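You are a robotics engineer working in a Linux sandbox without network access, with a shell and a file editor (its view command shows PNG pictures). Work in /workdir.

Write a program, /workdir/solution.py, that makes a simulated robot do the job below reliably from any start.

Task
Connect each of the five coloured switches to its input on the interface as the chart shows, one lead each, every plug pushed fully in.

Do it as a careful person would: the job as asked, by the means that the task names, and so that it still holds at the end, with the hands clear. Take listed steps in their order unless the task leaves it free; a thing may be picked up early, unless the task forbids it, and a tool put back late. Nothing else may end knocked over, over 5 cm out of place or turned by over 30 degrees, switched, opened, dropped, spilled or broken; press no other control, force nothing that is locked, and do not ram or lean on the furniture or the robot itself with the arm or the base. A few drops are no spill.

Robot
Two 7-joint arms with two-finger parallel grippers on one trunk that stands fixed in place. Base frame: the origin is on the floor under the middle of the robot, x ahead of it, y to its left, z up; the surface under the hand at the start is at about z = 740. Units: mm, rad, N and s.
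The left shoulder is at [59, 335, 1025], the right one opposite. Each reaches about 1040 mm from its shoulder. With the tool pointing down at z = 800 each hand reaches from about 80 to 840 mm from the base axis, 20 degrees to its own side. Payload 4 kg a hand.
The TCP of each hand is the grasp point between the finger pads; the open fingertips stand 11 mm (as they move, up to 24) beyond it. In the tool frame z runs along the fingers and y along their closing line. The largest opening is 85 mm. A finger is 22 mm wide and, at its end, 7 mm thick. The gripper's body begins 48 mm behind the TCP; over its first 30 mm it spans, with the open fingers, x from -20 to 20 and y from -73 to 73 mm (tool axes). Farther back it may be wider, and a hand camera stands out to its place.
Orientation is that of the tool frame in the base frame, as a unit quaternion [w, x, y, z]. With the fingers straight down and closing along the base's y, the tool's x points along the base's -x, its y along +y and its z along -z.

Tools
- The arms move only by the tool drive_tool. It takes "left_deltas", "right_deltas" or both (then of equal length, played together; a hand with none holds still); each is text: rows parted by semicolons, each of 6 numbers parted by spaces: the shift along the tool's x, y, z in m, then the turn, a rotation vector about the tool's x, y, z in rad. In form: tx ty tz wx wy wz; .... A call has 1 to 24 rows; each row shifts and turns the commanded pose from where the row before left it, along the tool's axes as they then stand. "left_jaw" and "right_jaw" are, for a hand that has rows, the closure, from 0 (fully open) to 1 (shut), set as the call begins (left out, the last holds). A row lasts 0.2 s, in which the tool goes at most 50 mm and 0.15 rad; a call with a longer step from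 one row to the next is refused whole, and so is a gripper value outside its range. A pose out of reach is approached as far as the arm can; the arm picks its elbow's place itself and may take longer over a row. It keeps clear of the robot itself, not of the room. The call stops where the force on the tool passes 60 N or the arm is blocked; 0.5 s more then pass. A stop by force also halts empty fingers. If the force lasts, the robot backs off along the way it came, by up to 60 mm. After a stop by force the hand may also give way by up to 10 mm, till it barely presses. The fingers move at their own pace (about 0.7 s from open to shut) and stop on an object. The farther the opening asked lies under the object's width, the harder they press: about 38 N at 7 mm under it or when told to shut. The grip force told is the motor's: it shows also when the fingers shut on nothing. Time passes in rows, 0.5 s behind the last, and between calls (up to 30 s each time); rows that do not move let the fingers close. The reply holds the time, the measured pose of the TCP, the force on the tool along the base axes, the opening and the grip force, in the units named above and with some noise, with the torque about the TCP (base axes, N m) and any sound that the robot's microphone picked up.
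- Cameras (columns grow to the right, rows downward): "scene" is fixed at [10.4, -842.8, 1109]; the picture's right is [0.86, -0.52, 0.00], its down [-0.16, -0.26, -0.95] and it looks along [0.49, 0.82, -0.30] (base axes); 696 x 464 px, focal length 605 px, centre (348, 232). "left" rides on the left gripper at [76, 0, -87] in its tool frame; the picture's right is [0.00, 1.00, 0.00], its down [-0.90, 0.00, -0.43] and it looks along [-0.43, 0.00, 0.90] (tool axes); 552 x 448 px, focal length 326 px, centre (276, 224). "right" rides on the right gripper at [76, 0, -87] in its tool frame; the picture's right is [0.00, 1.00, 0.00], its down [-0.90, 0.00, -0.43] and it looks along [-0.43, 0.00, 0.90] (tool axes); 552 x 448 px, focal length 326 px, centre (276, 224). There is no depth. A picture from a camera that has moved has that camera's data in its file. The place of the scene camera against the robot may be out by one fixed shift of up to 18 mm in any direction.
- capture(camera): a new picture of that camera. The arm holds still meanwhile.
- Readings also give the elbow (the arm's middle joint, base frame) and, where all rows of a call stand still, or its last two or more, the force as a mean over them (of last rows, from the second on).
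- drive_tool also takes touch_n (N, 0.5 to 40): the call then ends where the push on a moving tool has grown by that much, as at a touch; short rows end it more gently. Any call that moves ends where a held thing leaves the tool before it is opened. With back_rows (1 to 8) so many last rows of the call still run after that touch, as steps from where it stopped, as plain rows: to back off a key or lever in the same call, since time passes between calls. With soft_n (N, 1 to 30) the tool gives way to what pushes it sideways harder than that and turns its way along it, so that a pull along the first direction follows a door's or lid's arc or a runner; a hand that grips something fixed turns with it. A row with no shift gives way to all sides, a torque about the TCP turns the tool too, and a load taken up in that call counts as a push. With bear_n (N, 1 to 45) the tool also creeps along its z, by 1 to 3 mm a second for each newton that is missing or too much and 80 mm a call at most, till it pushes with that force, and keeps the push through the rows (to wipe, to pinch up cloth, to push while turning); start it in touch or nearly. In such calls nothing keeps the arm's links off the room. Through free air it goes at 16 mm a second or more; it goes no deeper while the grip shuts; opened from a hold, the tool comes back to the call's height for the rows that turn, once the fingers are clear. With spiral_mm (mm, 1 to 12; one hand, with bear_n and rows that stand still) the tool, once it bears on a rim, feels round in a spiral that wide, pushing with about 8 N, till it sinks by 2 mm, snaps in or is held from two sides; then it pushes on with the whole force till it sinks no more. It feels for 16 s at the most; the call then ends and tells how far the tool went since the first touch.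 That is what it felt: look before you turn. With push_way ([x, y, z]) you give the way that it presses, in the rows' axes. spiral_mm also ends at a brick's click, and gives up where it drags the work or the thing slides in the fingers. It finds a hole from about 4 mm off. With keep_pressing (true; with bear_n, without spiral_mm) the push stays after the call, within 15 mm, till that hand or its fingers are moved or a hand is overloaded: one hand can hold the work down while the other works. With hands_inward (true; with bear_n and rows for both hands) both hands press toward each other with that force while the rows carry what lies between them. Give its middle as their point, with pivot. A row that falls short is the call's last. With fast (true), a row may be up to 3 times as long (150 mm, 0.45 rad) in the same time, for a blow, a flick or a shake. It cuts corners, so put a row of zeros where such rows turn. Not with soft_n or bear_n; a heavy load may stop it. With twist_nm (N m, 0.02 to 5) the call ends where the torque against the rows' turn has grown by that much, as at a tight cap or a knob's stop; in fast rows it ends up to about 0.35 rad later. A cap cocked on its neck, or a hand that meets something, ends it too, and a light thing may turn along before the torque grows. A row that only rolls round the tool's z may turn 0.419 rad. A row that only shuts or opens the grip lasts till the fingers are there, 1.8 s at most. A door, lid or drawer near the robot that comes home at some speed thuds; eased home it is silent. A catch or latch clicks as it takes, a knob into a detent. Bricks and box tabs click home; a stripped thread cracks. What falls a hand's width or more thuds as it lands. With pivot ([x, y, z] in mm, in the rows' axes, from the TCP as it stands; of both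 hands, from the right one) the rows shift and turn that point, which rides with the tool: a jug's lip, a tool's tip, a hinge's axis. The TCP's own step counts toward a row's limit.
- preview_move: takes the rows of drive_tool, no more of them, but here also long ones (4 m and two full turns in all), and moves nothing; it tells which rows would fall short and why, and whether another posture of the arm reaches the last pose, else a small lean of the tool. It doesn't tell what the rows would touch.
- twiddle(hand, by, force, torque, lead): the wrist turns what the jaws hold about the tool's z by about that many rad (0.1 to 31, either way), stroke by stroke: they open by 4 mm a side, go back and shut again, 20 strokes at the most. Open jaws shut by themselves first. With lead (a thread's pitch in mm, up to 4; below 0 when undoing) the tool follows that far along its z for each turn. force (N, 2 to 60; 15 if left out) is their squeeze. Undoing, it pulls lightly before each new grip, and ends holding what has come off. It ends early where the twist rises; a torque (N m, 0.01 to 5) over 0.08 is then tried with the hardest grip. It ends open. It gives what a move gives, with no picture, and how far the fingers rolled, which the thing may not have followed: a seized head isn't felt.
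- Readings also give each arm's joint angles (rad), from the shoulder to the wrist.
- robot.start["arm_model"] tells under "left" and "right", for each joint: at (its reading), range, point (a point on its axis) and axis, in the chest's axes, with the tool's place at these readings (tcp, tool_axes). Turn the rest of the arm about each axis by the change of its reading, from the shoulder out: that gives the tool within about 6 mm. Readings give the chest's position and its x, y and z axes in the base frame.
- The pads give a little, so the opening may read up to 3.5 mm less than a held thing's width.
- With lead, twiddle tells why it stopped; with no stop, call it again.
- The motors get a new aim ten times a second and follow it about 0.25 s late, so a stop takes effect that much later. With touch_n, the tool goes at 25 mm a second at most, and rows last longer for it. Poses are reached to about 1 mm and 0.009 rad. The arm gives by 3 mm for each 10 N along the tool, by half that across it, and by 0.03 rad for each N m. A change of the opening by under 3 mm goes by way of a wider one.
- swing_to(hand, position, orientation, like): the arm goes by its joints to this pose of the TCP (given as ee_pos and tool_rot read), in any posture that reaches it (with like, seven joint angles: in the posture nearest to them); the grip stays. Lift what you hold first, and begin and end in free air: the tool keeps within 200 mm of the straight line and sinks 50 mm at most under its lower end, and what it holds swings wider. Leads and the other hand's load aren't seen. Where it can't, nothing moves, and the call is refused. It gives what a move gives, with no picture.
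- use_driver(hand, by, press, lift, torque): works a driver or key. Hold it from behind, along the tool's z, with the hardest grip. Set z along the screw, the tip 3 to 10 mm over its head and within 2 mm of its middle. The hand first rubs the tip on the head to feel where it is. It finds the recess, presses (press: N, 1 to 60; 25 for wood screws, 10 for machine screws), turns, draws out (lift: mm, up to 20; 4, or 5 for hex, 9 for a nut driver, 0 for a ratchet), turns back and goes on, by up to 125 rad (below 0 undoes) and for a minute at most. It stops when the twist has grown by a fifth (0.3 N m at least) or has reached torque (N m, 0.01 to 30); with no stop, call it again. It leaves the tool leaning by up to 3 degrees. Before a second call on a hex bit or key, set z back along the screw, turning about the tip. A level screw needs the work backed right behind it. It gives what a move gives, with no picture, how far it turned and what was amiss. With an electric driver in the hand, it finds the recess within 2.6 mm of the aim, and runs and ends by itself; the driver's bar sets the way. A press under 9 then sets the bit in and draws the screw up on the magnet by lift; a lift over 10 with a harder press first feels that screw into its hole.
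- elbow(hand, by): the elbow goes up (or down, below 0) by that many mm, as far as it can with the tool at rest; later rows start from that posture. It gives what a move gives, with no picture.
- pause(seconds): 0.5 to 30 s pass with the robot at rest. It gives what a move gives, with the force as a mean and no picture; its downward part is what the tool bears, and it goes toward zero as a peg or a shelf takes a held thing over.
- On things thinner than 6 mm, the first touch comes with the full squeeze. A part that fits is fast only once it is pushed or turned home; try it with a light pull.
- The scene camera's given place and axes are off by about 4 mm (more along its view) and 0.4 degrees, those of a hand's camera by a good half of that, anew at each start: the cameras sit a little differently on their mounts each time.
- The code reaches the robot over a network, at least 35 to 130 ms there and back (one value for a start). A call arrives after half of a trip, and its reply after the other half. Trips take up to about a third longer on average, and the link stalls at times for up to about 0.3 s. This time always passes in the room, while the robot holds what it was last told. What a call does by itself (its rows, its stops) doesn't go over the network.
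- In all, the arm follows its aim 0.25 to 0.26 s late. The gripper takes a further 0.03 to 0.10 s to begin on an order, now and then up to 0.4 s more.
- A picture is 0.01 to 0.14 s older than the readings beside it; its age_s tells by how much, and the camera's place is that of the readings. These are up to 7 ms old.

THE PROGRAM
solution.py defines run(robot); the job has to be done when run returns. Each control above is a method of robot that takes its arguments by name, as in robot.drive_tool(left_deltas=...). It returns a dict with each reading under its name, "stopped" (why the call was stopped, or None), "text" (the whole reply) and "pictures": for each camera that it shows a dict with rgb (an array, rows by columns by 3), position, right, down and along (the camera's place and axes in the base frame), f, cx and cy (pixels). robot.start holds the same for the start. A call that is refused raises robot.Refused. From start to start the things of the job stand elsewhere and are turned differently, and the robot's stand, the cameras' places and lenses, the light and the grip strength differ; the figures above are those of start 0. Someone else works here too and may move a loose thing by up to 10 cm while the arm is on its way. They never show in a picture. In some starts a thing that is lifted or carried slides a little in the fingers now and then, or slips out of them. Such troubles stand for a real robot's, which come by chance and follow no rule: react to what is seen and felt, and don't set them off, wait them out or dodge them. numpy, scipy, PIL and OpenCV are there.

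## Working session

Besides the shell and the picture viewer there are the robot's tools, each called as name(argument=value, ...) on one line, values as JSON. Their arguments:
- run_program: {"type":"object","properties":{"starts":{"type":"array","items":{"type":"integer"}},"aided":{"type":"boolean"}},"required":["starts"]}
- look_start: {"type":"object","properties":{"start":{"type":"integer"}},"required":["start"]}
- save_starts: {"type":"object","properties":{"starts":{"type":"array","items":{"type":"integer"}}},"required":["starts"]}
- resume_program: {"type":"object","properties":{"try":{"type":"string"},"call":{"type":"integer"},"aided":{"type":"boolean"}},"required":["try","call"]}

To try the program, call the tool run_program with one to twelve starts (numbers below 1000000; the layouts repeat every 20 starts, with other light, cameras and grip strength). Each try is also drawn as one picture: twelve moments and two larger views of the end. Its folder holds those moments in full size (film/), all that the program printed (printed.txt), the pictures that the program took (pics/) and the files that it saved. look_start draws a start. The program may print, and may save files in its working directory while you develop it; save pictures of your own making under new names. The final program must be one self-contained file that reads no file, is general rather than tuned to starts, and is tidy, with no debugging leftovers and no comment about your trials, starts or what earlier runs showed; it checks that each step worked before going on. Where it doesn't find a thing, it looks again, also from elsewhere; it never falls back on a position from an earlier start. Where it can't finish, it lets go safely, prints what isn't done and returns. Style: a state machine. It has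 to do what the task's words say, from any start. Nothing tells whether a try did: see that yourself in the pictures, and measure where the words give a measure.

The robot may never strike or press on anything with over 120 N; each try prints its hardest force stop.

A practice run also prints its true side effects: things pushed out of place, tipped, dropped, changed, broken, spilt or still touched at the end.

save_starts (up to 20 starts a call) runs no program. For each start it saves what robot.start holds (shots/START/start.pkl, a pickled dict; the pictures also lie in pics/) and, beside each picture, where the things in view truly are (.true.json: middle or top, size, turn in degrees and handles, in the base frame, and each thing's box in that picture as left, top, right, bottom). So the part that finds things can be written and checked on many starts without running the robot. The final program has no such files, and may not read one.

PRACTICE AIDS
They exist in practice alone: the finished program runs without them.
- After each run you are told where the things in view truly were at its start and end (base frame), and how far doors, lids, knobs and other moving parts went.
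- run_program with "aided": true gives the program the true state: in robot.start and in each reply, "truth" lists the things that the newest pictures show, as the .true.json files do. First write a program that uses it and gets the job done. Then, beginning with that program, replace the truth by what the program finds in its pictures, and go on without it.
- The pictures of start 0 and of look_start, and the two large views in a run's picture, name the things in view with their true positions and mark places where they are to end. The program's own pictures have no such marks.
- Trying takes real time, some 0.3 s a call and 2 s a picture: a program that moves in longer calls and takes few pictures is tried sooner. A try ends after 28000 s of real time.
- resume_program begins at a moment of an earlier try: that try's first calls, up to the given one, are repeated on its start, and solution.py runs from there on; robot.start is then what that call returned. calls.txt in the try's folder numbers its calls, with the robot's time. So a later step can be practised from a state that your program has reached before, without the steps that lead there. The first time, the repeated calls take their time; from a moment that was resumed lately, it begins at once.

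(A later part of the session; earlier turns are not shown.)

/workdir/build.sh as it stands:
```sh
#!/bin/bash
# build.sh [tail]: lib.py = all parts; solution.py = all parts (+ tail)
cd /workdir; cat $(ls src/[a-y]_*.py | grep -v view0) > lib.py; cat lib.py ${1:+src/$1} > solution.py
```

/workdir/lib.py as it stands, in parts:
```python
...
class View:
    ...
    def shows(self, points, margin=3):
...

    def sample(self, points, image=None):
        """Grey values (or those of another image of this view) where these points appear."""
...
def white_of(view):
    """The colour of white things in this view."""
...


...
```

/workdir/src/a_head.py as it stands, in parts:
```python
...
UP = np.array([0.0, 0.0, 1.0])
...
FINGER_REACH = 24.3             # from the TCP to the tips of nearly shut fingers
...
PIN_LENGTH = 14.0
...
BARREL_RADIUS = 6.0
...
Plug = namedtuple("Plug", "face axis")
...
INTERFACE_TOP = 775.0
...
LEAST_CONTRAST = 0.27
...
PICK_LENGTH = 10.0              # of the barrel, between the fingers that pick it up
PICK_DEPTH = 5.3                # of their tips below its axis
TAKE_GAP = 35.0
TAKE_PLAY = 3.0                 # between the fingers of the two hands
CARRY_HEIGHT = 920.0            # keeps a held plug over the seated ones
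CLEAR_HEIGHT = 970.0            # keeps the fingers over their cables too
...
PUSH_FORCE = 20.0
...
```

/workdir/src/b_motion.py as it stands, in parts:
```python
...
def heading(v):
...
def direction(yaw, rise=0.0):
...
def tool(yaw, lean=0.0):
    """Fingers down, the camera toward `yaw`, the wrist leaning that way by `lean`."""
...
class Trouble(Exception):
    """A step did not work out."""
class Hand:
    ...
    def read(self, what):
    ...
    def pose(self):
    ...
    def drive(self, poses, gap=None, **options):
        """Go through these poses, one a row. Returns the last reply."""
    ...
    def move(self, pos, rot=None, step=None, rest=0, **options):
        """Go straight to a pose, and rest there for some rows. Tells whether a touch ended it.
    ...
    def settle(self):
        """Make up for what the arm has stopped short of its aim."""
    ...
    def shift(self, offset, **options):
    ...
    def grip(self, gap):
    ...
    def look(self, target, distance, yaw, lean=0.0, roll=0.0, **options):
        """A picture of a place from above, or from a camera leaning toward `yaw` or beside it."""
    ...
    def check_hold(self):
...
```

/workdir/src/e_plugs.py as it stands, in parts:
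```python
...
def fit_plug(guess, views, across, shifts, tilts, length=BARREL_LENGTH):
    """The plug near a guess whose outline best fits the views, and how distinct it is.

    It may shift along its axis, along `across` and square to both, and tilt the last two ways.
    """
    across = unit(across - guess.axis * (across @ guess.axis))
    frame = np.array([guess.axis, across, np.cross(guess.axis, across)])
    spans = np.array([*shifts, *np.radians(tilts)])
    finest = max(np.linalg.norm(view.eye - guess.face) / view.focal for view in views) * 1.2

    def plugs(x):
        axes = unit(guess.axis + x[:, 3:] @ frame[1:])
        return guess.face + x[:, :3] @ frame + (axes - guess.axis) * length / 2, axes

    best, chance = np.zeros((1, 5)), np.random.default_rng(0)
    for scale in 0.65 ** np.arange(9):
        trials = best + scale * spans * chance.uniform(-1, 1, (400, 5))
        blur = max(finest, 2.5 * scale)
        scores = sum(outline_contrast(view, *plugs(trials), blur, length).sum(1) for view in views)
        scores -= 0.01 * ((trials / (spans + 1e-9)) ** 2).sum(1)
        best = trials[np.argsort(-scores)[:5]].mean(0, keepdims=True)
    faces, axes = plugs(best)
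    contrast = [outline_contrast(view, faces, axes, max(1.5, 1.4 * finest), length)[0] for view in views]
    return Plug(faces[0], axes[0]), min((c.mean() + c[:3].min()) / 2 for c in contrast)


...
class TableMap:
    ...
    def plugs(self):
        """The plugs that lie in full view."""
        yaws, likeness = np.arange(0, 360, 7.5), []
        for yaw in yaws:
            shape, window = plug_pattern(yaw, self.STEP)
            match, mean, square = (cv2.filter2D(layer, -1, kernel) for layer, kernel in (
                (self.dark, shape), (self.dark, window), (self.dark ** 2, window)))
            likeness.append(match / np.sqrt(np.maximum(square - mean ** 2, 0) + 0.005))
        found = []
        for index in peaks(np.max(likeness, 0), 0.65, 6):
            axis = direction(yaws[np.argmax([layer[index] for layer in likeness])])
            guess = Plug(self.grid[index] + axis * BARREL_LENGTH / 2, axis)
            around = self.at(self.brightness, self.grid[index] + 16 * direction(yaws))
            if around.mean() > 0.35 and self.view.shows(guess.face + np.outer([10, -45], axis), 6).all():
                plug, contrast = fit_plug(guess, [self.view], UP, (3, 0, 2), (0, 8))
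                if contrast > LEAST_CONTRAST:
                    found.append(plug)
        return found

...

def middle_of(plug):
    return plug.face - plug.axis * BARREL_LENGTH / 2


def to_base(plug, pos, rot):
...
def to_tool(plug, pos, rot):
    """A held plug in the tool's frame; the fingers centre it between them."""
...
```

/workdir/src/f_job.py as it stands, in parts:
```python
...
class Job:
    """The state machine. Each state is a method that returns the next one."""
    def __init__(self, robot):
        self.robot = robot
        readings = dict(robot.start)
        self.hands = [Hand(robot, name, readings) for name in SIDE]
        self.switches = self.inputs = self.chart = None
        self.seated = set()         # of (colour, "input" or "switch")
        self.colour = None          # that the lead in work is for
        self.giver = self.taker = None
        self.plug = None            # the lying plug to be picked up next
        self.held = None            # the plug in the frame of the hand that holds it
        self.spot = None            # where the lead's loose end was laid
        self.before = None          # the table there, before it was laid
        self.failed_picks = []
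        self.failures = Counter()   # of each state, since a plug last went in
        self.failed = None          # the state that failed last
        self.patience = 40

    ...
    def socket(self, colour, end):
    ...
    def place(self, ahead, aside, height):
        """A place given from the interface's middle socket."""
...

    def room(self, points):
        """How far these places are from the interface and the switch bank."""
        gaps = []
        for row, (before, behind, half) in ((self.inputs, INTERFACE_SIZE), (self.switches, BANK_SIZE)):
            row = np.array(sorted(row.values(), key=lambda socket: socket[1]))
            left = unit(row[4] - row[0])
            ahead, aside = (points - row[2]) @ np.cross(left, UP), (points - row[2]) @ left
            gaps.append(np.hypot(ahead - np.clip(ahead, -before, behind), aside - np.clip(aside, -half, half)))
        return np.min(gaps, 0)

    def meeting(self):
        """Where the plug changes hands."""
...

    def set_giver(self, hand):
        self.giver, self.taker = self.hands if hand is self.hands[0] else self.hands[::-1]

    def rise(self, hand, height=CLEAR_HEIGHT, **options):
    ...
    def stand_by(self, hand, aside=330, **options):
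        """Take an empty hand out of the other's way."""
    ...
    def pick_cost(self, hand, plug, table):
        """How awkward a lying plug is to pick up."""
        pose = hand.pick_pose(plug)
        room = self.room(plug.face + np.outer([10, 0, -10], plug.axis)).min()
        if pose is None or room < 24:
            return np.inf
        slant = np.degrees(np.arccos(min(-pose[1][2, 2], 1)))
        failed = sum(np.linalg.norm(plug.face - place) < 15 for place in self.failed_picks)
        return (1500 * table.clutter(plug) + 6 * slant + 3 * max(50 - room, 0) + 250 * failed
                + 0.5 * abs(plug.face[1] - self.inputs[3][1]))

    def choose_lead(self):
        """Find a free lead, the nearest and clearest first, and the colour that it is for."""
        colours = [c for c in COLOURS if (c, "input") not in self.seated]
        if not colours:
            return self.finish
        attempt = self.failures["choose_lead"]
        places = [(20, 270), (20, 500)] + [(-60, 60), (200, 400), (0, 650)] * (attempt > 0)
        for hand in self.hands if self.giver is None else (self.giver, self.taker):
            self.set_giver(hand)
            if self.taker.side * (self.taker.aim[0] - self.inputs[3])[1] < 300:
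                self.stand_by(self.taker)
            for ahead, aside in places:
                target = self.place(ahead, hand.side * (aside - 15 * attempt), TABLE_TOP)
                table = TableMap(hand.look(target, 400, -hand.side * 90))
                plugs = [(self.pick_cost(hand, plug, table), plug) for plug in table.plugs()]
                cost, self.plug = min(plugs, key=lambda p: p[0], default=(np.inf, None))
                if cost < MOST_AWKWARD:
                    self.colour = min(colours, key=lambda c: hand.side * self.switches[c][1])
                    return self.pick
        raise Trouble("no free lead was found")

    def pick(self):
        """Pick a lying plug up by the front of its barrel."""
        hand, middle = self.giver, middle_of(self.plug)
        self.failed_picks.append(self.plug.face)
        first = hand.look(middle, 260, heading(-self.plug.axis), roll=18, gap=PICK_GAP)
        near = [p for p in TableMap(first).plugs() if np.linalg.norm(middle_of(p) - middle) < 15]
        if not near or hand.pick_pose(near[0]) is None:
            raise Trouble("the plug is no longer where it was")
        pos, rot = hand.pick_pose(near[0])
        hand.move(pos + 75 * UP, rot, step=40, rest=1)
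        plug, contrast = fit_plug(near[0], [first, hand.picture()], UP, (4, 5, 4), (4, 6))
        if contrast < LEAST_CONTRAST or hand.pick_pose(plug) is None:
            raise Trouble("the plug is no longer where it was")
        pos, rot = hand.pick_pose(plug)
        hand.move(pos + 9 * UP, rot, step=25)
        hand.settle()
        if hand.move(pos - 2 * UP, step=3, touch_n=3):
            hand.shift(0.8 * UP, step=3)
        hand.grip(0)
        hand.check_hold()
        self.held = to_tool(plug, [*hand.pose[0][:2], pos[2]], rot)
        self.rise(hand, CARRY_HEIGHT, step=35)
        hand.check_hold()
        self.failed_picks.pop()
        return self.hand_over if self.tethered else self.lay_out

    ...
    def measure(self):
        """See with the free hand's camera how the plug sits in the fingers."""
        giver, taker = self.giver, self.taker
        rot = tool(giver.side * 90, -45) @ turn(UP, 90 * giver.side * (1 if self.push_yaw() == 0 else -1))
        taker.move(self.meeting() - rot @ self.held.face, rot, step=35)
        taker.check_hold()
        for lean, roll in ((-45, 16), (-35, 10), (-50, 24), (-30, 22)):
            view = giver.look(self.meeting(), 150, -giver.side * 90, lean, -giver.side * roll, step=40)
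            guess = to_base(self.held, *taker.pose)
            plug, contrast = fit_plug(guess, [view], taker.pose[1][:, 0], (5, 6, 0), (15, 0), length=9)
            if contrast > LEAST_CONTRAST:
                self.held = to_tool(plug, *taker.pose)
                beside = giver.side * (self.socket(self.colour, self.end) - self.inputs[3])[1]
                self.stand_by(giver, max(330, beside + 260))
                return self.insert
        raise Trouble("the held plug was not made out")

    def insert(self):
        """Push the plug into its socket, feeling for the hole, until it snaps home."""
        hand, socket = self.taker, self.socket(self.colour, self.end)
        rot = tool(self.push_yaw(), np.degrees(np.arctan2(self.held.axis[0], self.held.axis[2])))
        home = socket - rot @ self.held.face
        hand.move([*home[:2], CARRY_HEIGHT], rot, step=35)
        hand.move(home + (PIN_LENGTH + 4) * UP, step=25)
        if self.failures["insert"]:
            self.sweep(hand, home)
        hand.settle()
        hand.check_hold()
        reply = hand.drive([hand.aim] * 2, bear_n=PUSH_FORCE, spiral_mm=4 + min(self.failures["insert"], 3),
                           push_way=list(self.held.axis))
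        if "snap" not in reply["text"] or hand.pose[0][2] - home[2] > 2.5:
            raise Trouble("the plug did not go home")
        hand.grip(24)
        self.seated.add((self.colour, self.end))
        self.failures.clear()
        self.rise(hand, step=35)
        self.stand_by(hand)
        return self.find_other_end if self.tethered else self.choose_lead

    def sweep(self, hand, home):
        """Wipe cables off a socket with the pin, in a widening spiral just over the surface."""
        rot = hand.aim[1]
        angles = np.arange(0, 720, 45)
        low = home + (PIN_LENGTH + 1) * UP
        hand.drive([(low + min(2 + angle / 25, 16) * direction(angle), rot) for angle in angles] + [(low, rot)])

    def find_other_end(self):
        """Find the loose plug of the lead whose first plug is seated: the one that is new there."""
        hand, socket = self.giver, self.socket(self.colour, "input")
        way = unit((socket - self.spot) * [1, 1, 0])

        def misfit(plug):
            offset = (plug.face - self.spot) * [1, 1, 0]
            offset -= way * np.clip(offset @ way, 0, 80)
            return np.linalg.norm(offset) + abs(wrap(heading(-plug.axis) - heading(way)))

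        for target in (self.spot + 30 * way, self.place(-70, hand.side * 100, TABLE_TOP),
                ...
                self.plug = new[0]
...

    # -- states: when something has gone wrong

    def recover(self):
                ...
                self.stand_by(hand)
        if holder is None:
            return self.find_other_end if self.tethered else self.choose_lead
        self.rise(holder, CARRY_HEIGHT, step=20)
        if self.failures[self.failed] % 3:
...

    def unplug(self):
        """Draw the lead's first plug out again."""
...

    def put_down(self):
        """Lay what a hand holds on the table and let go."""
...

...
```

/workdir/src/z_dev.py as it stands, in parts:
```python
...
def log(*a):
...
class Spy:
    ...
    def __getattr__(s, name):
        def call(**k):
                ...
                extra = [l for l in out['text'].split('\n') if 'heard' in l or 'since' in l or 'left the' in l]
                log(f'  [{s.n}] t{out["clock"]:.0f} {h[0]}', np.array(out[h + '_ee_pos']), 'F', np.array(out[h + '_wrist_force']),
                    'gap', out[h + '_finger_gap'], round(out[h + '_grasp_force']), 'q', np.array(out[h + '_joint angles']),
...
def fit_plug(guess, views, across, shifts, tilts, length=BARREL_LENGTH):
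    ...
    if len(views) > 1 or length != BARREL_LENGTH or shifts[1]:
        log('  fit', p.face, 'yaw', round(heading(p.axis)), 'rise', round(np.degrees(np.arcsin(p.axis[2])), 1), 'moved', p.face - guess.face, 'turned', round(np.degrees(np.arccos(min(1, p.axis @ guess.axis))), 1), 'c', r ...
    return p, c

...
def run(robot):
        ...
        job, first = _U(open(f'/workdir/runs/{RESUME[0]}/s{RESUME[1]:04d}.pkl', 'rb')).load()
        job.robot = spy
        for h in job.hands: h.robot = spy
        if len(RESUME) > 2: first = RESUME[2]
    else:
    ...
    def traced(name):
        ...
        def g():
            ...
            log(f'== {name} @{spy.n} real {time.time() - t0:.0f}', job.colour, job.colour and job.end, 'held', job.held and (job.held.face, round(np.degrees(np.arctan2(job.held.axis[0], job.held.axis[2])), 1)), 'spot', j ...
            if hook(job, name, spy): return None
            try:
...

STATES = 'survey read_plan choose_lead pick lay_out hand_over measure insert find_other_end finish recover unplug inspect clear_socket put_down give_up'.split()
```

```bash
cd /workdir; cat > tmp/sum.sh <<'E'
#!/bin/bash
# compact log: states, troubles, fits, pushes
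grep -E "^==|!!|fit |bear_n|heard|stopped" /workdir/runs/$1*/log.txt | grep -v "touch_n.: 3" | sed -E 's/ held .*//; s/gap ([0-9.]+) ([0-9]+) q \[[^]]*\]/g\1/; s/\{.bear_n.: [0-9.]+\} stopped in row [0-9]+ \((left|right) hand\): //; s/it sank and bears again, or is held from two sides; the commanded pose is now t?h?/sank/; s/the (left|right) tool went since the first touch//; s/ +/ /g' | awk '/^==/{printf "\n%s", $0; next}{printf " |%s", $0}' | cut -c1-${2:-260}
E
chmod +x tmp/sum.sh; tmp/sum.sh 010; grep -n "capture scene" -A3 runs/010_start0/log.txt | grep capture | tr '\n' ' '
```

```text
== survey @0 real 0 None None
== read_plan @17 real 32 None None
== choose_lead @19 real 37 None None
== pick @22 real 43 white input | fit [302.1 187.7 745.4] yaw 175 rise -0.5 moved [-0.1 0.1 -0.6] turned 0.6 c 0.51
== lay_out @32 real 63 white input
== hand_over @38 real 94 white input
== measure @45 real 116 white input | fit [328.5 89. 922.9] yaw 91 rise -45.0 moved [-0.5 -0.6 0.6] turned 1.3 c 0.73
== insert @49 real 136 white input | [52] t93 r [363.7 -20.1 809. ] F [1.8 1. 0. ] g11.9 it sank and bears again, or is
== find_other_end @55 real 163 white switch
== pick @58 real 168 white switch | fit [358.1 169.6 747.4] yaw 96 rise -0.6 moved [-0.4 -0.3 1.4] turned 1.3 c 0.38
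== hand_over @67 real 188 white switch
== measure @73 real 211 white switch | fit [330. 88.9 921. ] yaw 111 rise -43.1 moved [ 1. -0.8 0.8] turned 14.1 c 0.5
== insert @77 real 233 white switch | [81] t137 r [ 447.8 -189.9 799.2] F [1.3 0.2 0.4] g11.7 it sank and bears again, or is
== choose_lead @84 real 272 white input
== pick @89 real 280 blue input | fit [261.5 328.4 744.5] yaw 173 rise 0.2 moved [-0.3 0.1 -1.5] turned 1.0 c 0.37
== lay_out @99 real 299 blue input
== hand_over @105 real 327 blue input
== measure @112 real 341 blue input | fit [328.5 90.3 920.1] yaw 75 rise -44.2 moved [-0.9 -1.2 1.2] turned 1.2 c 0.7
== insert @116 real 358 blue input | [120] t200 r [368.4 19.9 809.6] F [-1. 0.6 1.3] g11.3 it sank and bears again, or is
== find_other_end @123 real 388 blue switch
== pick @126 real 393 blue switch | fit [372.1 224.3 745.4] yaw 96 rise 0.2 moved [ 0.1 0.3 -0.6] turned 0.4 c 0.4
== hand_over @135 real 413 blue switch
== measure @141 real 432 blue switch | fit [329.2 90.2 919.7] yaw 95 rise -44.7 moved [-0.5 -0.9 0.9] turned 4.4 c 0.74
== insert @145 real 452 blue switch | [149] t243 r [ 455.4 -104.7 800.7] F [0.2 0.2 0.5] g12.0 it sank and bears again, or is
== choose_lead @152 real 483 blue input
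== pick @159 real 497 green input | fit [457.7 405.4 744.8] yaw -177 rise 0.1 moved [-0.1 0.4 -1.2] turned 0.1 c 0.47
== lay_out @169 real 518 green input
== hand_over @175 real 547 green input
== measure @182 real 561 green input | fit [327.4 88.1 919.9] yaw 92 rise -45.4 moved [-0.6 -0.6 0.6] turned 1.2 c 0.7
== insert @186 real 574 green input | [190] t309 r [364.3 60.1 811.4] F [ 0.8 -0.4 0.4] g11.3 it sank and bears again, or is
== find_other_end @193 real 596 green switch
== pick @196 real 602 green switch | fit [367. 277.3 743.8] yaw 101 rise 0.2 moved [ 0.1 0.7 -2.2] turned 0.5 c 0.39
== hand_over @206 real 621 green switch
== measure @213 real 641 green switch | fit [328.7 88.2 921.8] yaw 87 rise -44.6 moved [ 0.6 -1.1 1.1] turned 1.9 c 0.76
== insert @217 real 663 green switch | [221] t370 r [459.5 -20.4 802.1] F [ 0.2 -0.8 8.4] g12.0 {'bear_n': 20.0} [': [1.4, -0.3, -3.9]'] | !! Trouble('the plug did not go home')
== recover @221 real 744 green switch
== measure @225 real 754 green switch | fit [327.6 88.8 917.1] yaw 90 rise -45.3 moved [-0.6 -0.4 0.4] turned 1.4 c 0.76
== insert @229 real 773 green switch | [233] t393 r [457.9 -19.9 799.4] F [ 0.6 -0.1 0.6] g12.0 it sank and bears again, or is
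== choose_lead @236 real 809 green input
== pick @245 real 828 red input | fit [ 250.7 -213.7 743.6] yaw 171 rise -0.1 moved [-0.7 0.5 -2.4] turned 0.1 c 0.45
== lay_out @255 real 849 red input
== hand_over @261 real 881 red input
== measure @268 real 907 red input | fit [ 328.7 -129. 920.9] yaw -79 rise -44.3 moved [-0.9 0.6 0.6] turned 1.4 c 0.72
== insert @272 real 926 red input | [276] t463 l [ 366.4 -100.2 809. ] F [ 1.2 -0.4 0.1] g11.6 it sank and bears again, or is
== find_other_end @279 real 960 red switch
== pick @282 real 965 red switch | fit [ 373.9 -284.1 745.1] yaw -83 rise 1.8 moved [-0.3 0. -0.9] turned 1.9 c 0.38
== hand_over @292 real 983 red switch
== measure @299 real 1003 red switch | fit [ 329.5 -130.4 920.6] yaw -88 rise -45.2 moved [-0.2 0.2 0.2] turned 0.7 c 0.74
== insert @303 real 1020 red switch | [306] t510 l [458.4 150. 801.2] F [ 0.6 -0.4 0.3] g11.9 it sank and bears again, or is
== choose_lead @309 real 1057 red input
== pick @314 real 1068 yellow input | fit [ 389.1 -406.6 744.9] yaw 158 rise 0.3 moved [ 0.2 0.6 -1.1] turned 0.7 c 0.43
== lay_out @324 real 1090 yellow input
== hand_over @330 real 1124 yellow input
== measure @337 real 1148 yellow input | fit [ 327.6 -130. 919.7] yaw -94 rise -44.9 moved [-0.8 -0.3 -0.3] turned 2.8 c 0.7
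== insert @341 real 1167 yellow input | [345] t575 l [362.7 -60.3 811.6] F [ 0.4 -0.3 0.7] g11.6 it sank and bears again, or is
== find_other_end @348 real 1214 yellow switch
== pick @351 real 1220 yellow switch | fit [ 353.7 -266.9 745.9] yaw -89 rise 0.8 moved [-0.2 0. -0.1] turned 1.0 c 0.39
== hand_over @361 real 1242 yellow switch
== measure @368 real 1263 yellow switch | fit [ 330.2 -130.1 920.6] yaw -95 rise -44.9 moved [0.4 0.2 0.2] turned 4.4 c 0.48
== insert @372 real 1281 yellow switch | [375] t634 l [452.6 65.5 803.1] F [ 1.9 -5. 5.2] g11.5 {'bear_n': 20.0} [': [-2.7, 0.3, -4.1]'] | !! Trouble('the plug did not go home')
== recover @375 real 1369 yellow switch
== measure @379 real 1390 yellow switch | fit [ 328.2 -129.3 917.8] yaw -87 rise -45.3 moved [1.8 0.5 0.5] turned 5.7 c 0.73
== insert @383 real 1410 yellow switch | [388] t658 l [456.9 64.8 800.4] F [-1.3 -0.2 1.4] g11.5 it sank and bears again, or is
== choose_lead @391 real 1462 yellow input
== finish @394 real 1466 yellow input
== put_down @397 real 1469 yellow input
23:  [20] capture scene 25-  [22] capture left 67:  [56] capture scene 69-  [58] capture left 103:  [85] capture scene 105-  [87] capture left 150:  [124] capture scene 152-  [126] capture left 186:  [153] capture scene 188-  [155] capture left 235:  [194] capture scene 237-  [196] capture left 271:  [222] capture scene 290:  [237] capture scene 292-  [239] capture left 341:  [280] capture scene 343-  [282] capture right 378:  [310] capture scene 380-  [312] capture right 425:  [349] capture scene 427-  [351] capture right 460:  [376] capture scene 480:  [392] capture scene 482-  [394] capture right 484:  [395] capture scene 486-  [397] capture right 
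```

View /workdir/runs/010_start0/film.png

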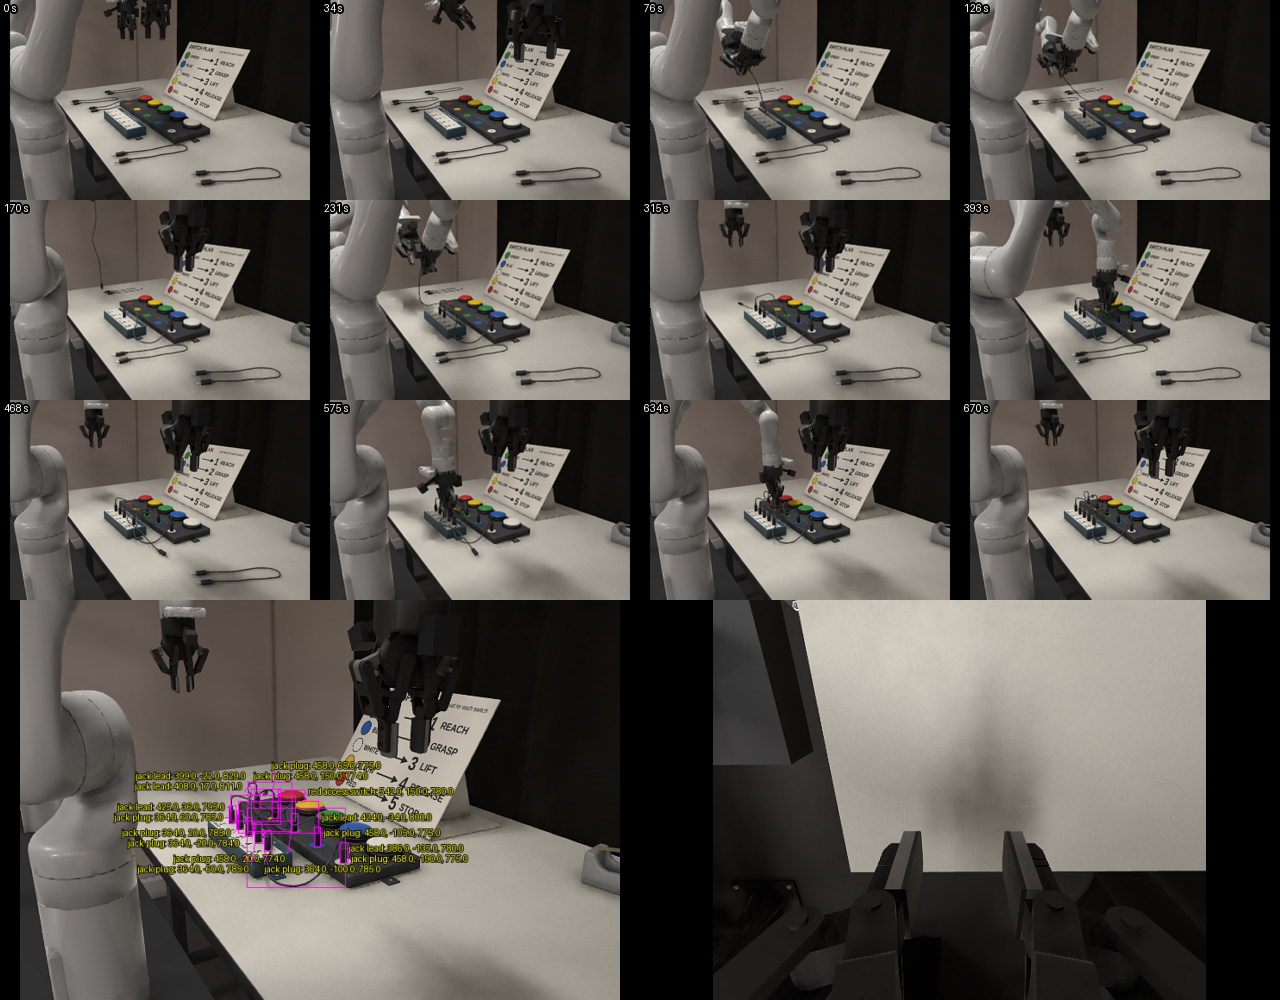

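```bash
cd /workdir; python tmp/vv.py 010 3 1 87 155 239 312 394 392 222 376 126 76 371 282; sed -n '/== insert @217/,/== choose_lead @236/p' runs/010_start0/log.txt | cut -c1-330 | sed 's/q \[[^]]*\]//'
```

```text
== insert @217 real 663 green switch held (array([ 1.3, -0. , 35.9]), np.float64(2.0)) spot [353.8 300.  746. ]
  [218] t349 r [458.1 -19.7 921.9] F [0.7 0.4 0.4] gap 12.0 37    
  [219] t350 r [457.  -18.1 818. ] F [-0.3  0.8  0.5] gap 12.0 38    
  [220] t351 r [457.9 -20.4 819. ] F [ 0.1  0.7 -0.3] gap 12.0 38    
  [221] t370 r [459.5 -20.4 802.1] F [ 0.2 -0.8  8.4] gap 12.0 38  {'bear_n': 20.0}  ['the right tool went since the first touch: [1.4, -0.3, -3.9]']
  !! Trouble('the plug did not go home')
== recover @221 real 744 green switch held (array([ 1.3, -0. , 35.9]), np.float64(2.0)) spot [353.8 300.  746. ]
  [222] capture scene
  [223] t371 l [ 383.3  310.5 1079.8] F [-0.3  0.  -0.8] gap 35.1 0    
  [224] t372 l [ 382.9  312.5 1019. ] F [ 0.1 -0.4  0. ] gap 35.1 0    
  [225] t374 r [458.9 -22.3 915.3] F [ 1.3 -0.4  0.2] gap 12.0 38    
== measure @225 real 754 green switch held (array([ 1.3, -0. , 35.9]), np.float64(2.0)) spot [353.8 300.  746. ]
  [226] t376 r [327.1  63.8 942.1] F [-0.1  0.1 -0.2] gap 12.0 38    
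  [227] t378 l [326.1 168.2 913.5] F [-0.9  0.1  0.3] gap 35.1 0    
  [228] capture left
  fit [327.6  88.8 917.1] yaw 90 rise -45.3 moved [-0.6 -0.4  0.4] turned 1.4 c 0.76
  [229] t380 l [ 383.1  309.3 1021.7] F [ 0.5 -0.8 -0.7] gap 35.1 0    
== insert @229 real 773 green switch held (array([ 0.7,  0. , 35.3]), np.float64(0.6)) spot [353.8 300.  746. ]
  [230] t383 r [456.7 -20.2 918.9] F [-0.3 -0.4 -0.1] gap 12.0 38    
  [231] t384 r [457.3 -19.  818.7] F [0.4 0.3 0.7] gap 12.0 38    
  [232] t388 r [458.5 -20.6 815.3] F [-0.1  0.  -0.4] gap 12.0 38    
  [233] t393 r [457.9 -19.9 799.4] F [ 0.6 -0.1  0.6] gap 12.0 38  {'bear_n': 20.0} stopped in row 2 (right hand): it sank and bears again, or is held from two sides; the commanded pose is now t ['the right tool went since the first touch: [0.2, 0.3, -5.7]', 'heard: snap']
  [234] t394 r [457.9 -19.9 799.3] F [-0.7 -0.2 -0.8] gap 24.6 0    
  [235] t396 r [456.8 -19.5 969.8] F [ 0.4 -0.1 -0.8] gap 24.6 0    
  [236] t399 r [ 385.5 -351.2 1019.5] F [0.  0.  0.1] gap 24.6 0    
== choose_lead @236 real 809 green input held (array([ 0.7,  0. , 35.3]), np.float64(0.6)) spot [353.8 300.  746. ]
```

View /workdir/tmp/v.png

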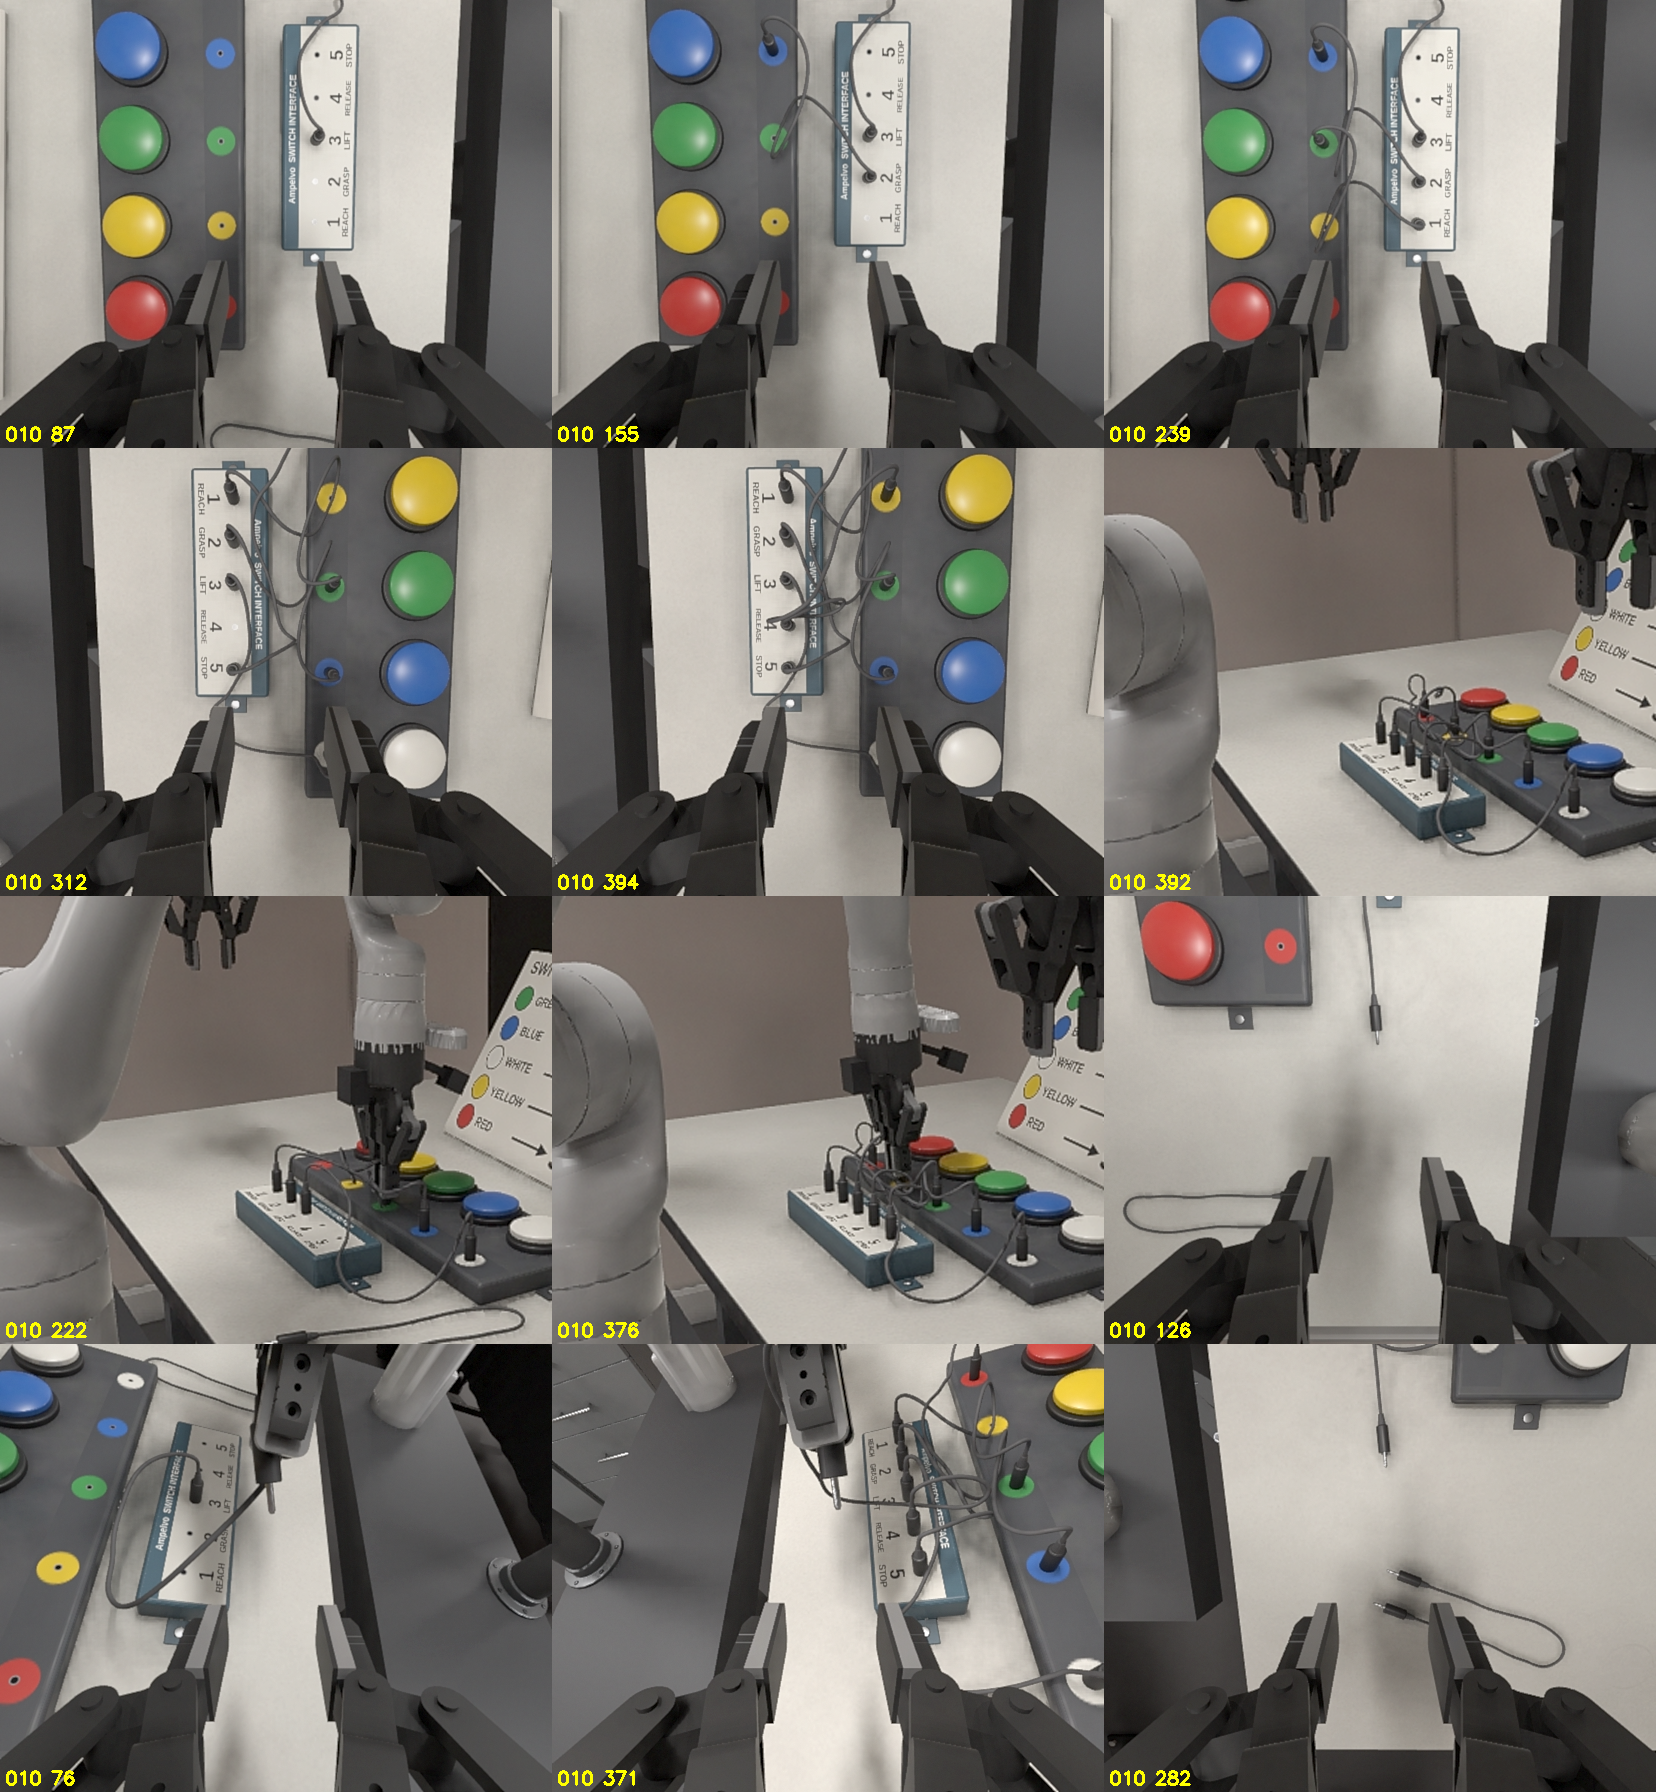

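```bash
cd /workdir; python - <<'E'
s=open('src/f_job.py').read()
def rep(a,b):
    global s
    assert s.count(a)==1,(a,s.count(a))
    s=s.replace(a,b)
rep('''        if not colours:
            return self.finish
''','''        if not colours:
            return self.inspect
''')
rep('''                    self.colour = min(colours, key=lambda c: hand.side * self.switches[c][1])
''','''                    # Inputs on the lead's own side first, and of those the innermost.
                    beside = {c: hand.side * self.aside(self.socket(c, "input")) for c in colours}
                    self.colour = min(colours, key=lambda c: (beside[c] < -10, abs(beside[c])))
''')
rep('''    def room(self, points):''','''    def aside(self, point):
        return point[1] - self.inputs[3][1]

    def room(self, points):''')
rep("0.5 * abs(plug.face[1] - self.inputs[3][1])","0.5 * abs(self.aside(plug.face))")
rep("self.taker.side * (self.taker.aim[0] - self.inputs[3])[1] < 300","self.taker.side * self.aside(self.taker.aim[0]) < 300")
rep("hand.move(pos - 2 * UP, step=3, touch_n=3)","hand.move(pos - 3 * UP, step=3, touch_n=3)")
a=s.index("        for lean, roll in ((-45, 16)"); b=s.index("    def insert(self)")
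s=s[:a]+'''        guess, views = to_base(self.held, *taker.pose), []
        for lean, roll in ((-45, 16), (-22, 10), (-55, 22), (-35, 0)):
            views.append(giver.look(self.meeting(), 150, -giver.side * 90, lean, -giver.side * roll, step=40))
            plug, contrast = fit_plug(guess, views, taker.pose[1][:, 0], (5, 6, 0), (15, 0), length=9)
            if np.sum(contrast) > 0.64 and max(contrast) > LEAST_CONTRAST:
                self.held = to_tool(plug, *taker.pose)
                self.stand_by(giver, max(330, 260 + giver.side * self.aside(self.socket(self.colour, self.end))))
                return self.insert
        raise Trouble("the held plug was not made out")

'''+s[b:]
rep("if contrast < LEAST_CONTRAST or hand.pick_pose","if min(contrast) < LEAST_CONTRAST or hand.pick_pose")
rep('''        hand.move(home + (PIN_LENGTH + 4) * UP, step=25)
        if self.failures["insert"]:
            self.sweep(hand, home)
        hand.settle()
''','''        hand.move(home + (PIN_LENGTH + 4) * UP, step=25)
        widest = 15 if self.end == "input" else min(18 + 5 * self.failures["insert"], 30)
        self.sweep(hand, home + (PIN_LENGTH + 1) * UP, widest)
''')
a=s.index("    def sweep("); b=s.index("    def find_other_end")
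s=s[:a]+'''    @staticmethod
    def sweep(hand, middle, widest):
        """Wipe cables off a socket with the pin, in a widening spiral just over the surface."""
        angles = 45 * np.arange(15) + 90 * hand.side
        radii = np.minimum(np.linspace(2, 2 * widest, len(angles)), widest)
        points = [*(middle + radii[:, None] * direction(angles)), middle + 2 * UP]
        hand.drive([(point, hand.aim[1]) for point in points])
        hand.settle()

'''+s[b:]
rep('''    # -- states: when something has gone wrong
''','''    def inspect(self):
        """See that every plug still stands on its socket."""
        hand = self.hands[0]
        self.stand_by(self.hands[1], 400)
        views = [hand.look(self.place(40, aside, INTERFACE_TOP), 260, 180, 38) for aside in (-70, 70)]
        for colour, end in sorted(self.seated):
            if any(shows_gap(view, self.socket(colour, end)) for view in views):
                self.colour, self.doubted = colour, end
                return self.press_home
        return self.finish

    # -- states: when something has gone wrong
''')
a=s.index("    def unplug("); b=s.index("    def put_down")
s=s[:a]+'''    def grip_standing(self, socket, attempt):
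        """Take hold of a plug that stands in a socket. Tells whether there was one."""
        self.set_giver(max(self.hands, key=lambda hand: hand.side * self.aside(socket)))
        self.stand_by(self.taker, 400)
        hand, rot = self.giver, tool(-self.giver.side * (0, 60, 120)[attempt % 3])
        self.held = Plug(np.array([0, 0, FINGER_REACH + PICK_LENGTH]), UP)
        pos = socket - rot @ self.held.face
        hand.move([*pos[:2], CLEAR_HEIGHT], rot, gap=TAKE_GAP)
        hand.move(pos + 35 * UP, step=25)
        hand.settle()
        if hand.move(pos, step=5, touch_n=8):
            raise Trouble("something is in the fingers' way")
        hand.grip(0)
        return hand.gap > BARREL_RADIUS

    def press_home(self):
        """Press on a plug that does not look seated. If it is gone, start that lead again."""
        end = self.colour, self.doubted
        self.pressed[end] += 1
        if self.pressed[end] > 3:
            raise Trouble(f"the {self.colour} lead's {self.doubted} plug does not stay in")
        if self.grip_standing(self.socket(*end), self.pressed[end] - 1):
            self.giver.drive([self.giver.aim] * 8, bear_n=PUSH_FORCE)
        else:
            self.seated.discard(end)
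        self.giver.grip(RELEASE_GAP)
        self.rise(self.giver, step=35)
        return self.inspect if end in self.seated else self.unplug

    def unplug(self):
        """Draw the seated plug of a half connected lead out again."""
        end = next(end for end in self.seated if end[0] == self.colour)
        if self.grip_standing(self.socket(*end), self.failures["unplug"]):
            self.giver.check_hold()
            self.giver.shift(40 * UP, step=8)
            self.giver.check_hold()
        self.seated.discard(end)
        return self.put_down

'''+s[b:]
rep("hand.grip(24)","hand.grip(RELEASE_GAP)")
rep('''        self.failed_picks = []
''','''        self.failed_picks = []
        self.doubted = None         # the end of that lead which does not look seated
        self.pressed = Counter()
''')
rep('''        if holder is None:
            return self.find_other_end if self.tethered else self.choose_lead
''','''        if holder is None:
            return self.next_plug()
''')
rep('''                self.stand_by(hand)
        return self.find_other_end if self.tethered else self.choose_lead
''','''                self.stand_by(hand)
        return self.next_plug()
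''')
rep('''        return self.find_other_end if self.tethered else self.choose_lead

    @static''','''        return self.next_plug()

    @static''')
rep('''    def set_giver(''','''    def next_plug(self):
        """The state to go on with when both hands are empty."""
        if self.tethered:
            return self.find_other_end if self.failures["pick"] < 4 else self.unplug
        if (self.colour, "switch") in self.seated and (self.colour, "input") not in self.seated:
            return self.unplug
        return self.choose_lead

    def set_giver(''')
open('src/f_job.py','w').write(s)

s=open('src/e_plugs.py').read()
rep("min((c.mean() + c[:3].min()) / 2 for c in contrast)","[(c.mean() + c[:3].min()) / 2 for c in contrast]")
rep("if contrast > LEAST_CONTRAST:","if contrast[0] > LEAST_CONTRAST:")
rep("and how distinct it is.","and how distinct it is in each.")
rep('''def middle_of(''','''def shows_gap(view, socket):
    """Whether the surface shows where the near edge of a seated plug's barrel should hide it."""
    if not view.shows(socket, 20):
        return False
    toward, value = heading(view.eye - socket), view.rgb.max(2)
    under = view.sample(socket + 3.2 * direction(toward + np.arange(-40, 41, 20)), value)
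    around = view.sample(socket + 9.5 * direction(toward + np.arange(-100, 101, 10)), value)
    surface = np.percentile(around, 75)
    return surface > 0.3 * white_of(view).max() and np.median(under) > 0.7 * surface


def middle_of(''')
open('src/e_plugs.py','w').write(s)
s=open('src/a_head.py').read()
rep("TAKE_GAP = 35.0\n","TAKE_GAP = 35.0\nRELEASE_GAP = 24.0\n")
open('src/a_head.py','w').write(s)
s=open('src/z_dev.py').read()
rep("round(float(c), 2))","[round(float(x), 2) for x in c])")
rep("recover unplug","recover press_home unplug")
rep("""        job.robot = spy
""","""        job.robot = spy
        for k, v in Job(spy).__dict__.items(): job.__dict__.setdefault(k, v)
""")
rep("""            if hook(job""","""            spy.job = job
            if hook(job""")
rep("""                log(f'  [{s.n}] t{""","""                if 'spiral_mm' in k:
                    j = s.job; w, x, y, z = out[h + '_tool_rot']
                    log('  push face-socket', to_base(j.held, np.array(out[h + '_ee_pos']), Rotation.from_quat([x, y, z, w]).as_matrix()).face - j.socket(j.colour, j.end), 'snap' in out['text'], [l[-19:] for l in extra if 'since' in l])
                log(f'  [{s.n}] t{""")
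open('src/z_dev.py','w').write(s)
E
sed -i 's/"^==|!!|fit |bear_n|heard|stopped"/"^==|!!|fit |push face|heard|stopped"/; s/grep -v "touch_n.: 3"/grep -v -E "touch_n.: 3|bear_n"/' tmp/sum.sh
cat > tmp/cfg.py <<'E'
RESUME=('010_start0',55,'unplug')
def hook(job,name,spy):
    if name in('put_down','choose_lead','recover','unplug'): spy.capture(camera='scene')
    return name=='pick' or job.patience<37
E
./build.sh z_dev.py; python -c "import lib"
```

```text
(no output)
```

resume_program(try="010_start0", call=55, aided=true)

```text
start 0: the program ran to its end; ended at 133 s after 20 calls; force stops 0; side effects: none; picture: runs/011_start0/film.png
truly, at the start (base frame, mm): jack lead middle [585.0, 431.0, 742.0]; jack plug middle [467.0, 446.0, 746.0], turned 82.0 degrees; jack plug middle [469.0, 406.0, 746.0], turned 57.0 degrees; jack lead middle [392.0, 330.0, 742.0]; jack plug middle [278.0, 366.0, 746.0], turned 72.0 degrees; jack plug middle [273.0, 327.0, 746.0], turned 46.0 degrees; jack lead middle [428.0, 225.0, 742.0]; jack plug middle [317.0, 226.0, 746.0], turned 74.0 degrees; jack plug middle [313.0, 187.0, 746.0], turned 61.0 degrees; jack lead middle [375.0, -255.0, 742.0]; jack plug middle [262.0, -216.0, 746.0], turned 71.0 degrees; jack plug middle [256.0, -255.0, 746.0], turned 53.0 degrees; jack lead middle [501.0, -473.0, 742.0]; jack plug middle [399.0, -411.0, 746.0], turned 58.0 degrees; jack plug middle [384.0, -448.0, 746.0], turned 33.0 degrees; red access switch middle [542.0, 150.0, 780.0], slid to -0.0 (shut 0.0, open 3.0)
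truly, at the end (base frame, mm): jack lead middle [585.0, 431.0, 742.0]; jack plug middle [467.0, 446.0, 746.0], turned 82.0 degrees; jack plug middle [469.0, 406.0, 746.0], turned 57.0 degrees; jack lead middle [392.0, 330.0, 742.0]; jack plug middle [278.0, 366.0, 746.0], turned 64.0 degrees; jack plug middle [273.0, 327.0, 746.0], turned 45.0 degrees; jack lead middle [394.0, 265.0, 761.0]; jack plug middle [420.0, 433.0, 746.0], turned -28.0 degrees; jack plug middle [334.0, 202.0, 749.0], turned 179.0 degrees; jack lead middle [375.0, -255.0, 742.0]; jack plug middle [262.0, -216.0, 746.0], turned 71.0 degrees; jack plug middle [256.0, -255.0, 746.0], turned 53.0 degrees; jack lead middle [501.0, -473.0, 742.0]; jack plug middle [399.0, -411.0, 746.0], turned 58.0 degrees; jack plug middle [384.0, -448.0, 746.0], turned 33.0 degrees; red access switch middle [542.0, 150.0, 780.0], slid to -0.0 (shut 0.0, open 3.0)
truly, parts that move: red access switch slides from 0 (shut) to 3 (open) mm: -0 at the start, -0 to -0 on the way, -0 at the end; blue access switch slides from 0 (shut) to 3 (open) mm: -0 at the start, -0 to -0 on the way, -0 at the end; green access switch slides from 0 (shut) to 3 (open) mm: -0 at the start, -0 to -0 on the way, -0 at the end; white access switch slides from 0 (shut) to 3 (open) mm: -0 at the start, -0 to -0 on the way, -0 at the end; yellow access switch slides from 0 (shut) to 3 (open) mm: -0 at the start, -0 to -0 on the way, -0 at the end
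seated 0 calls 75 real 78
```

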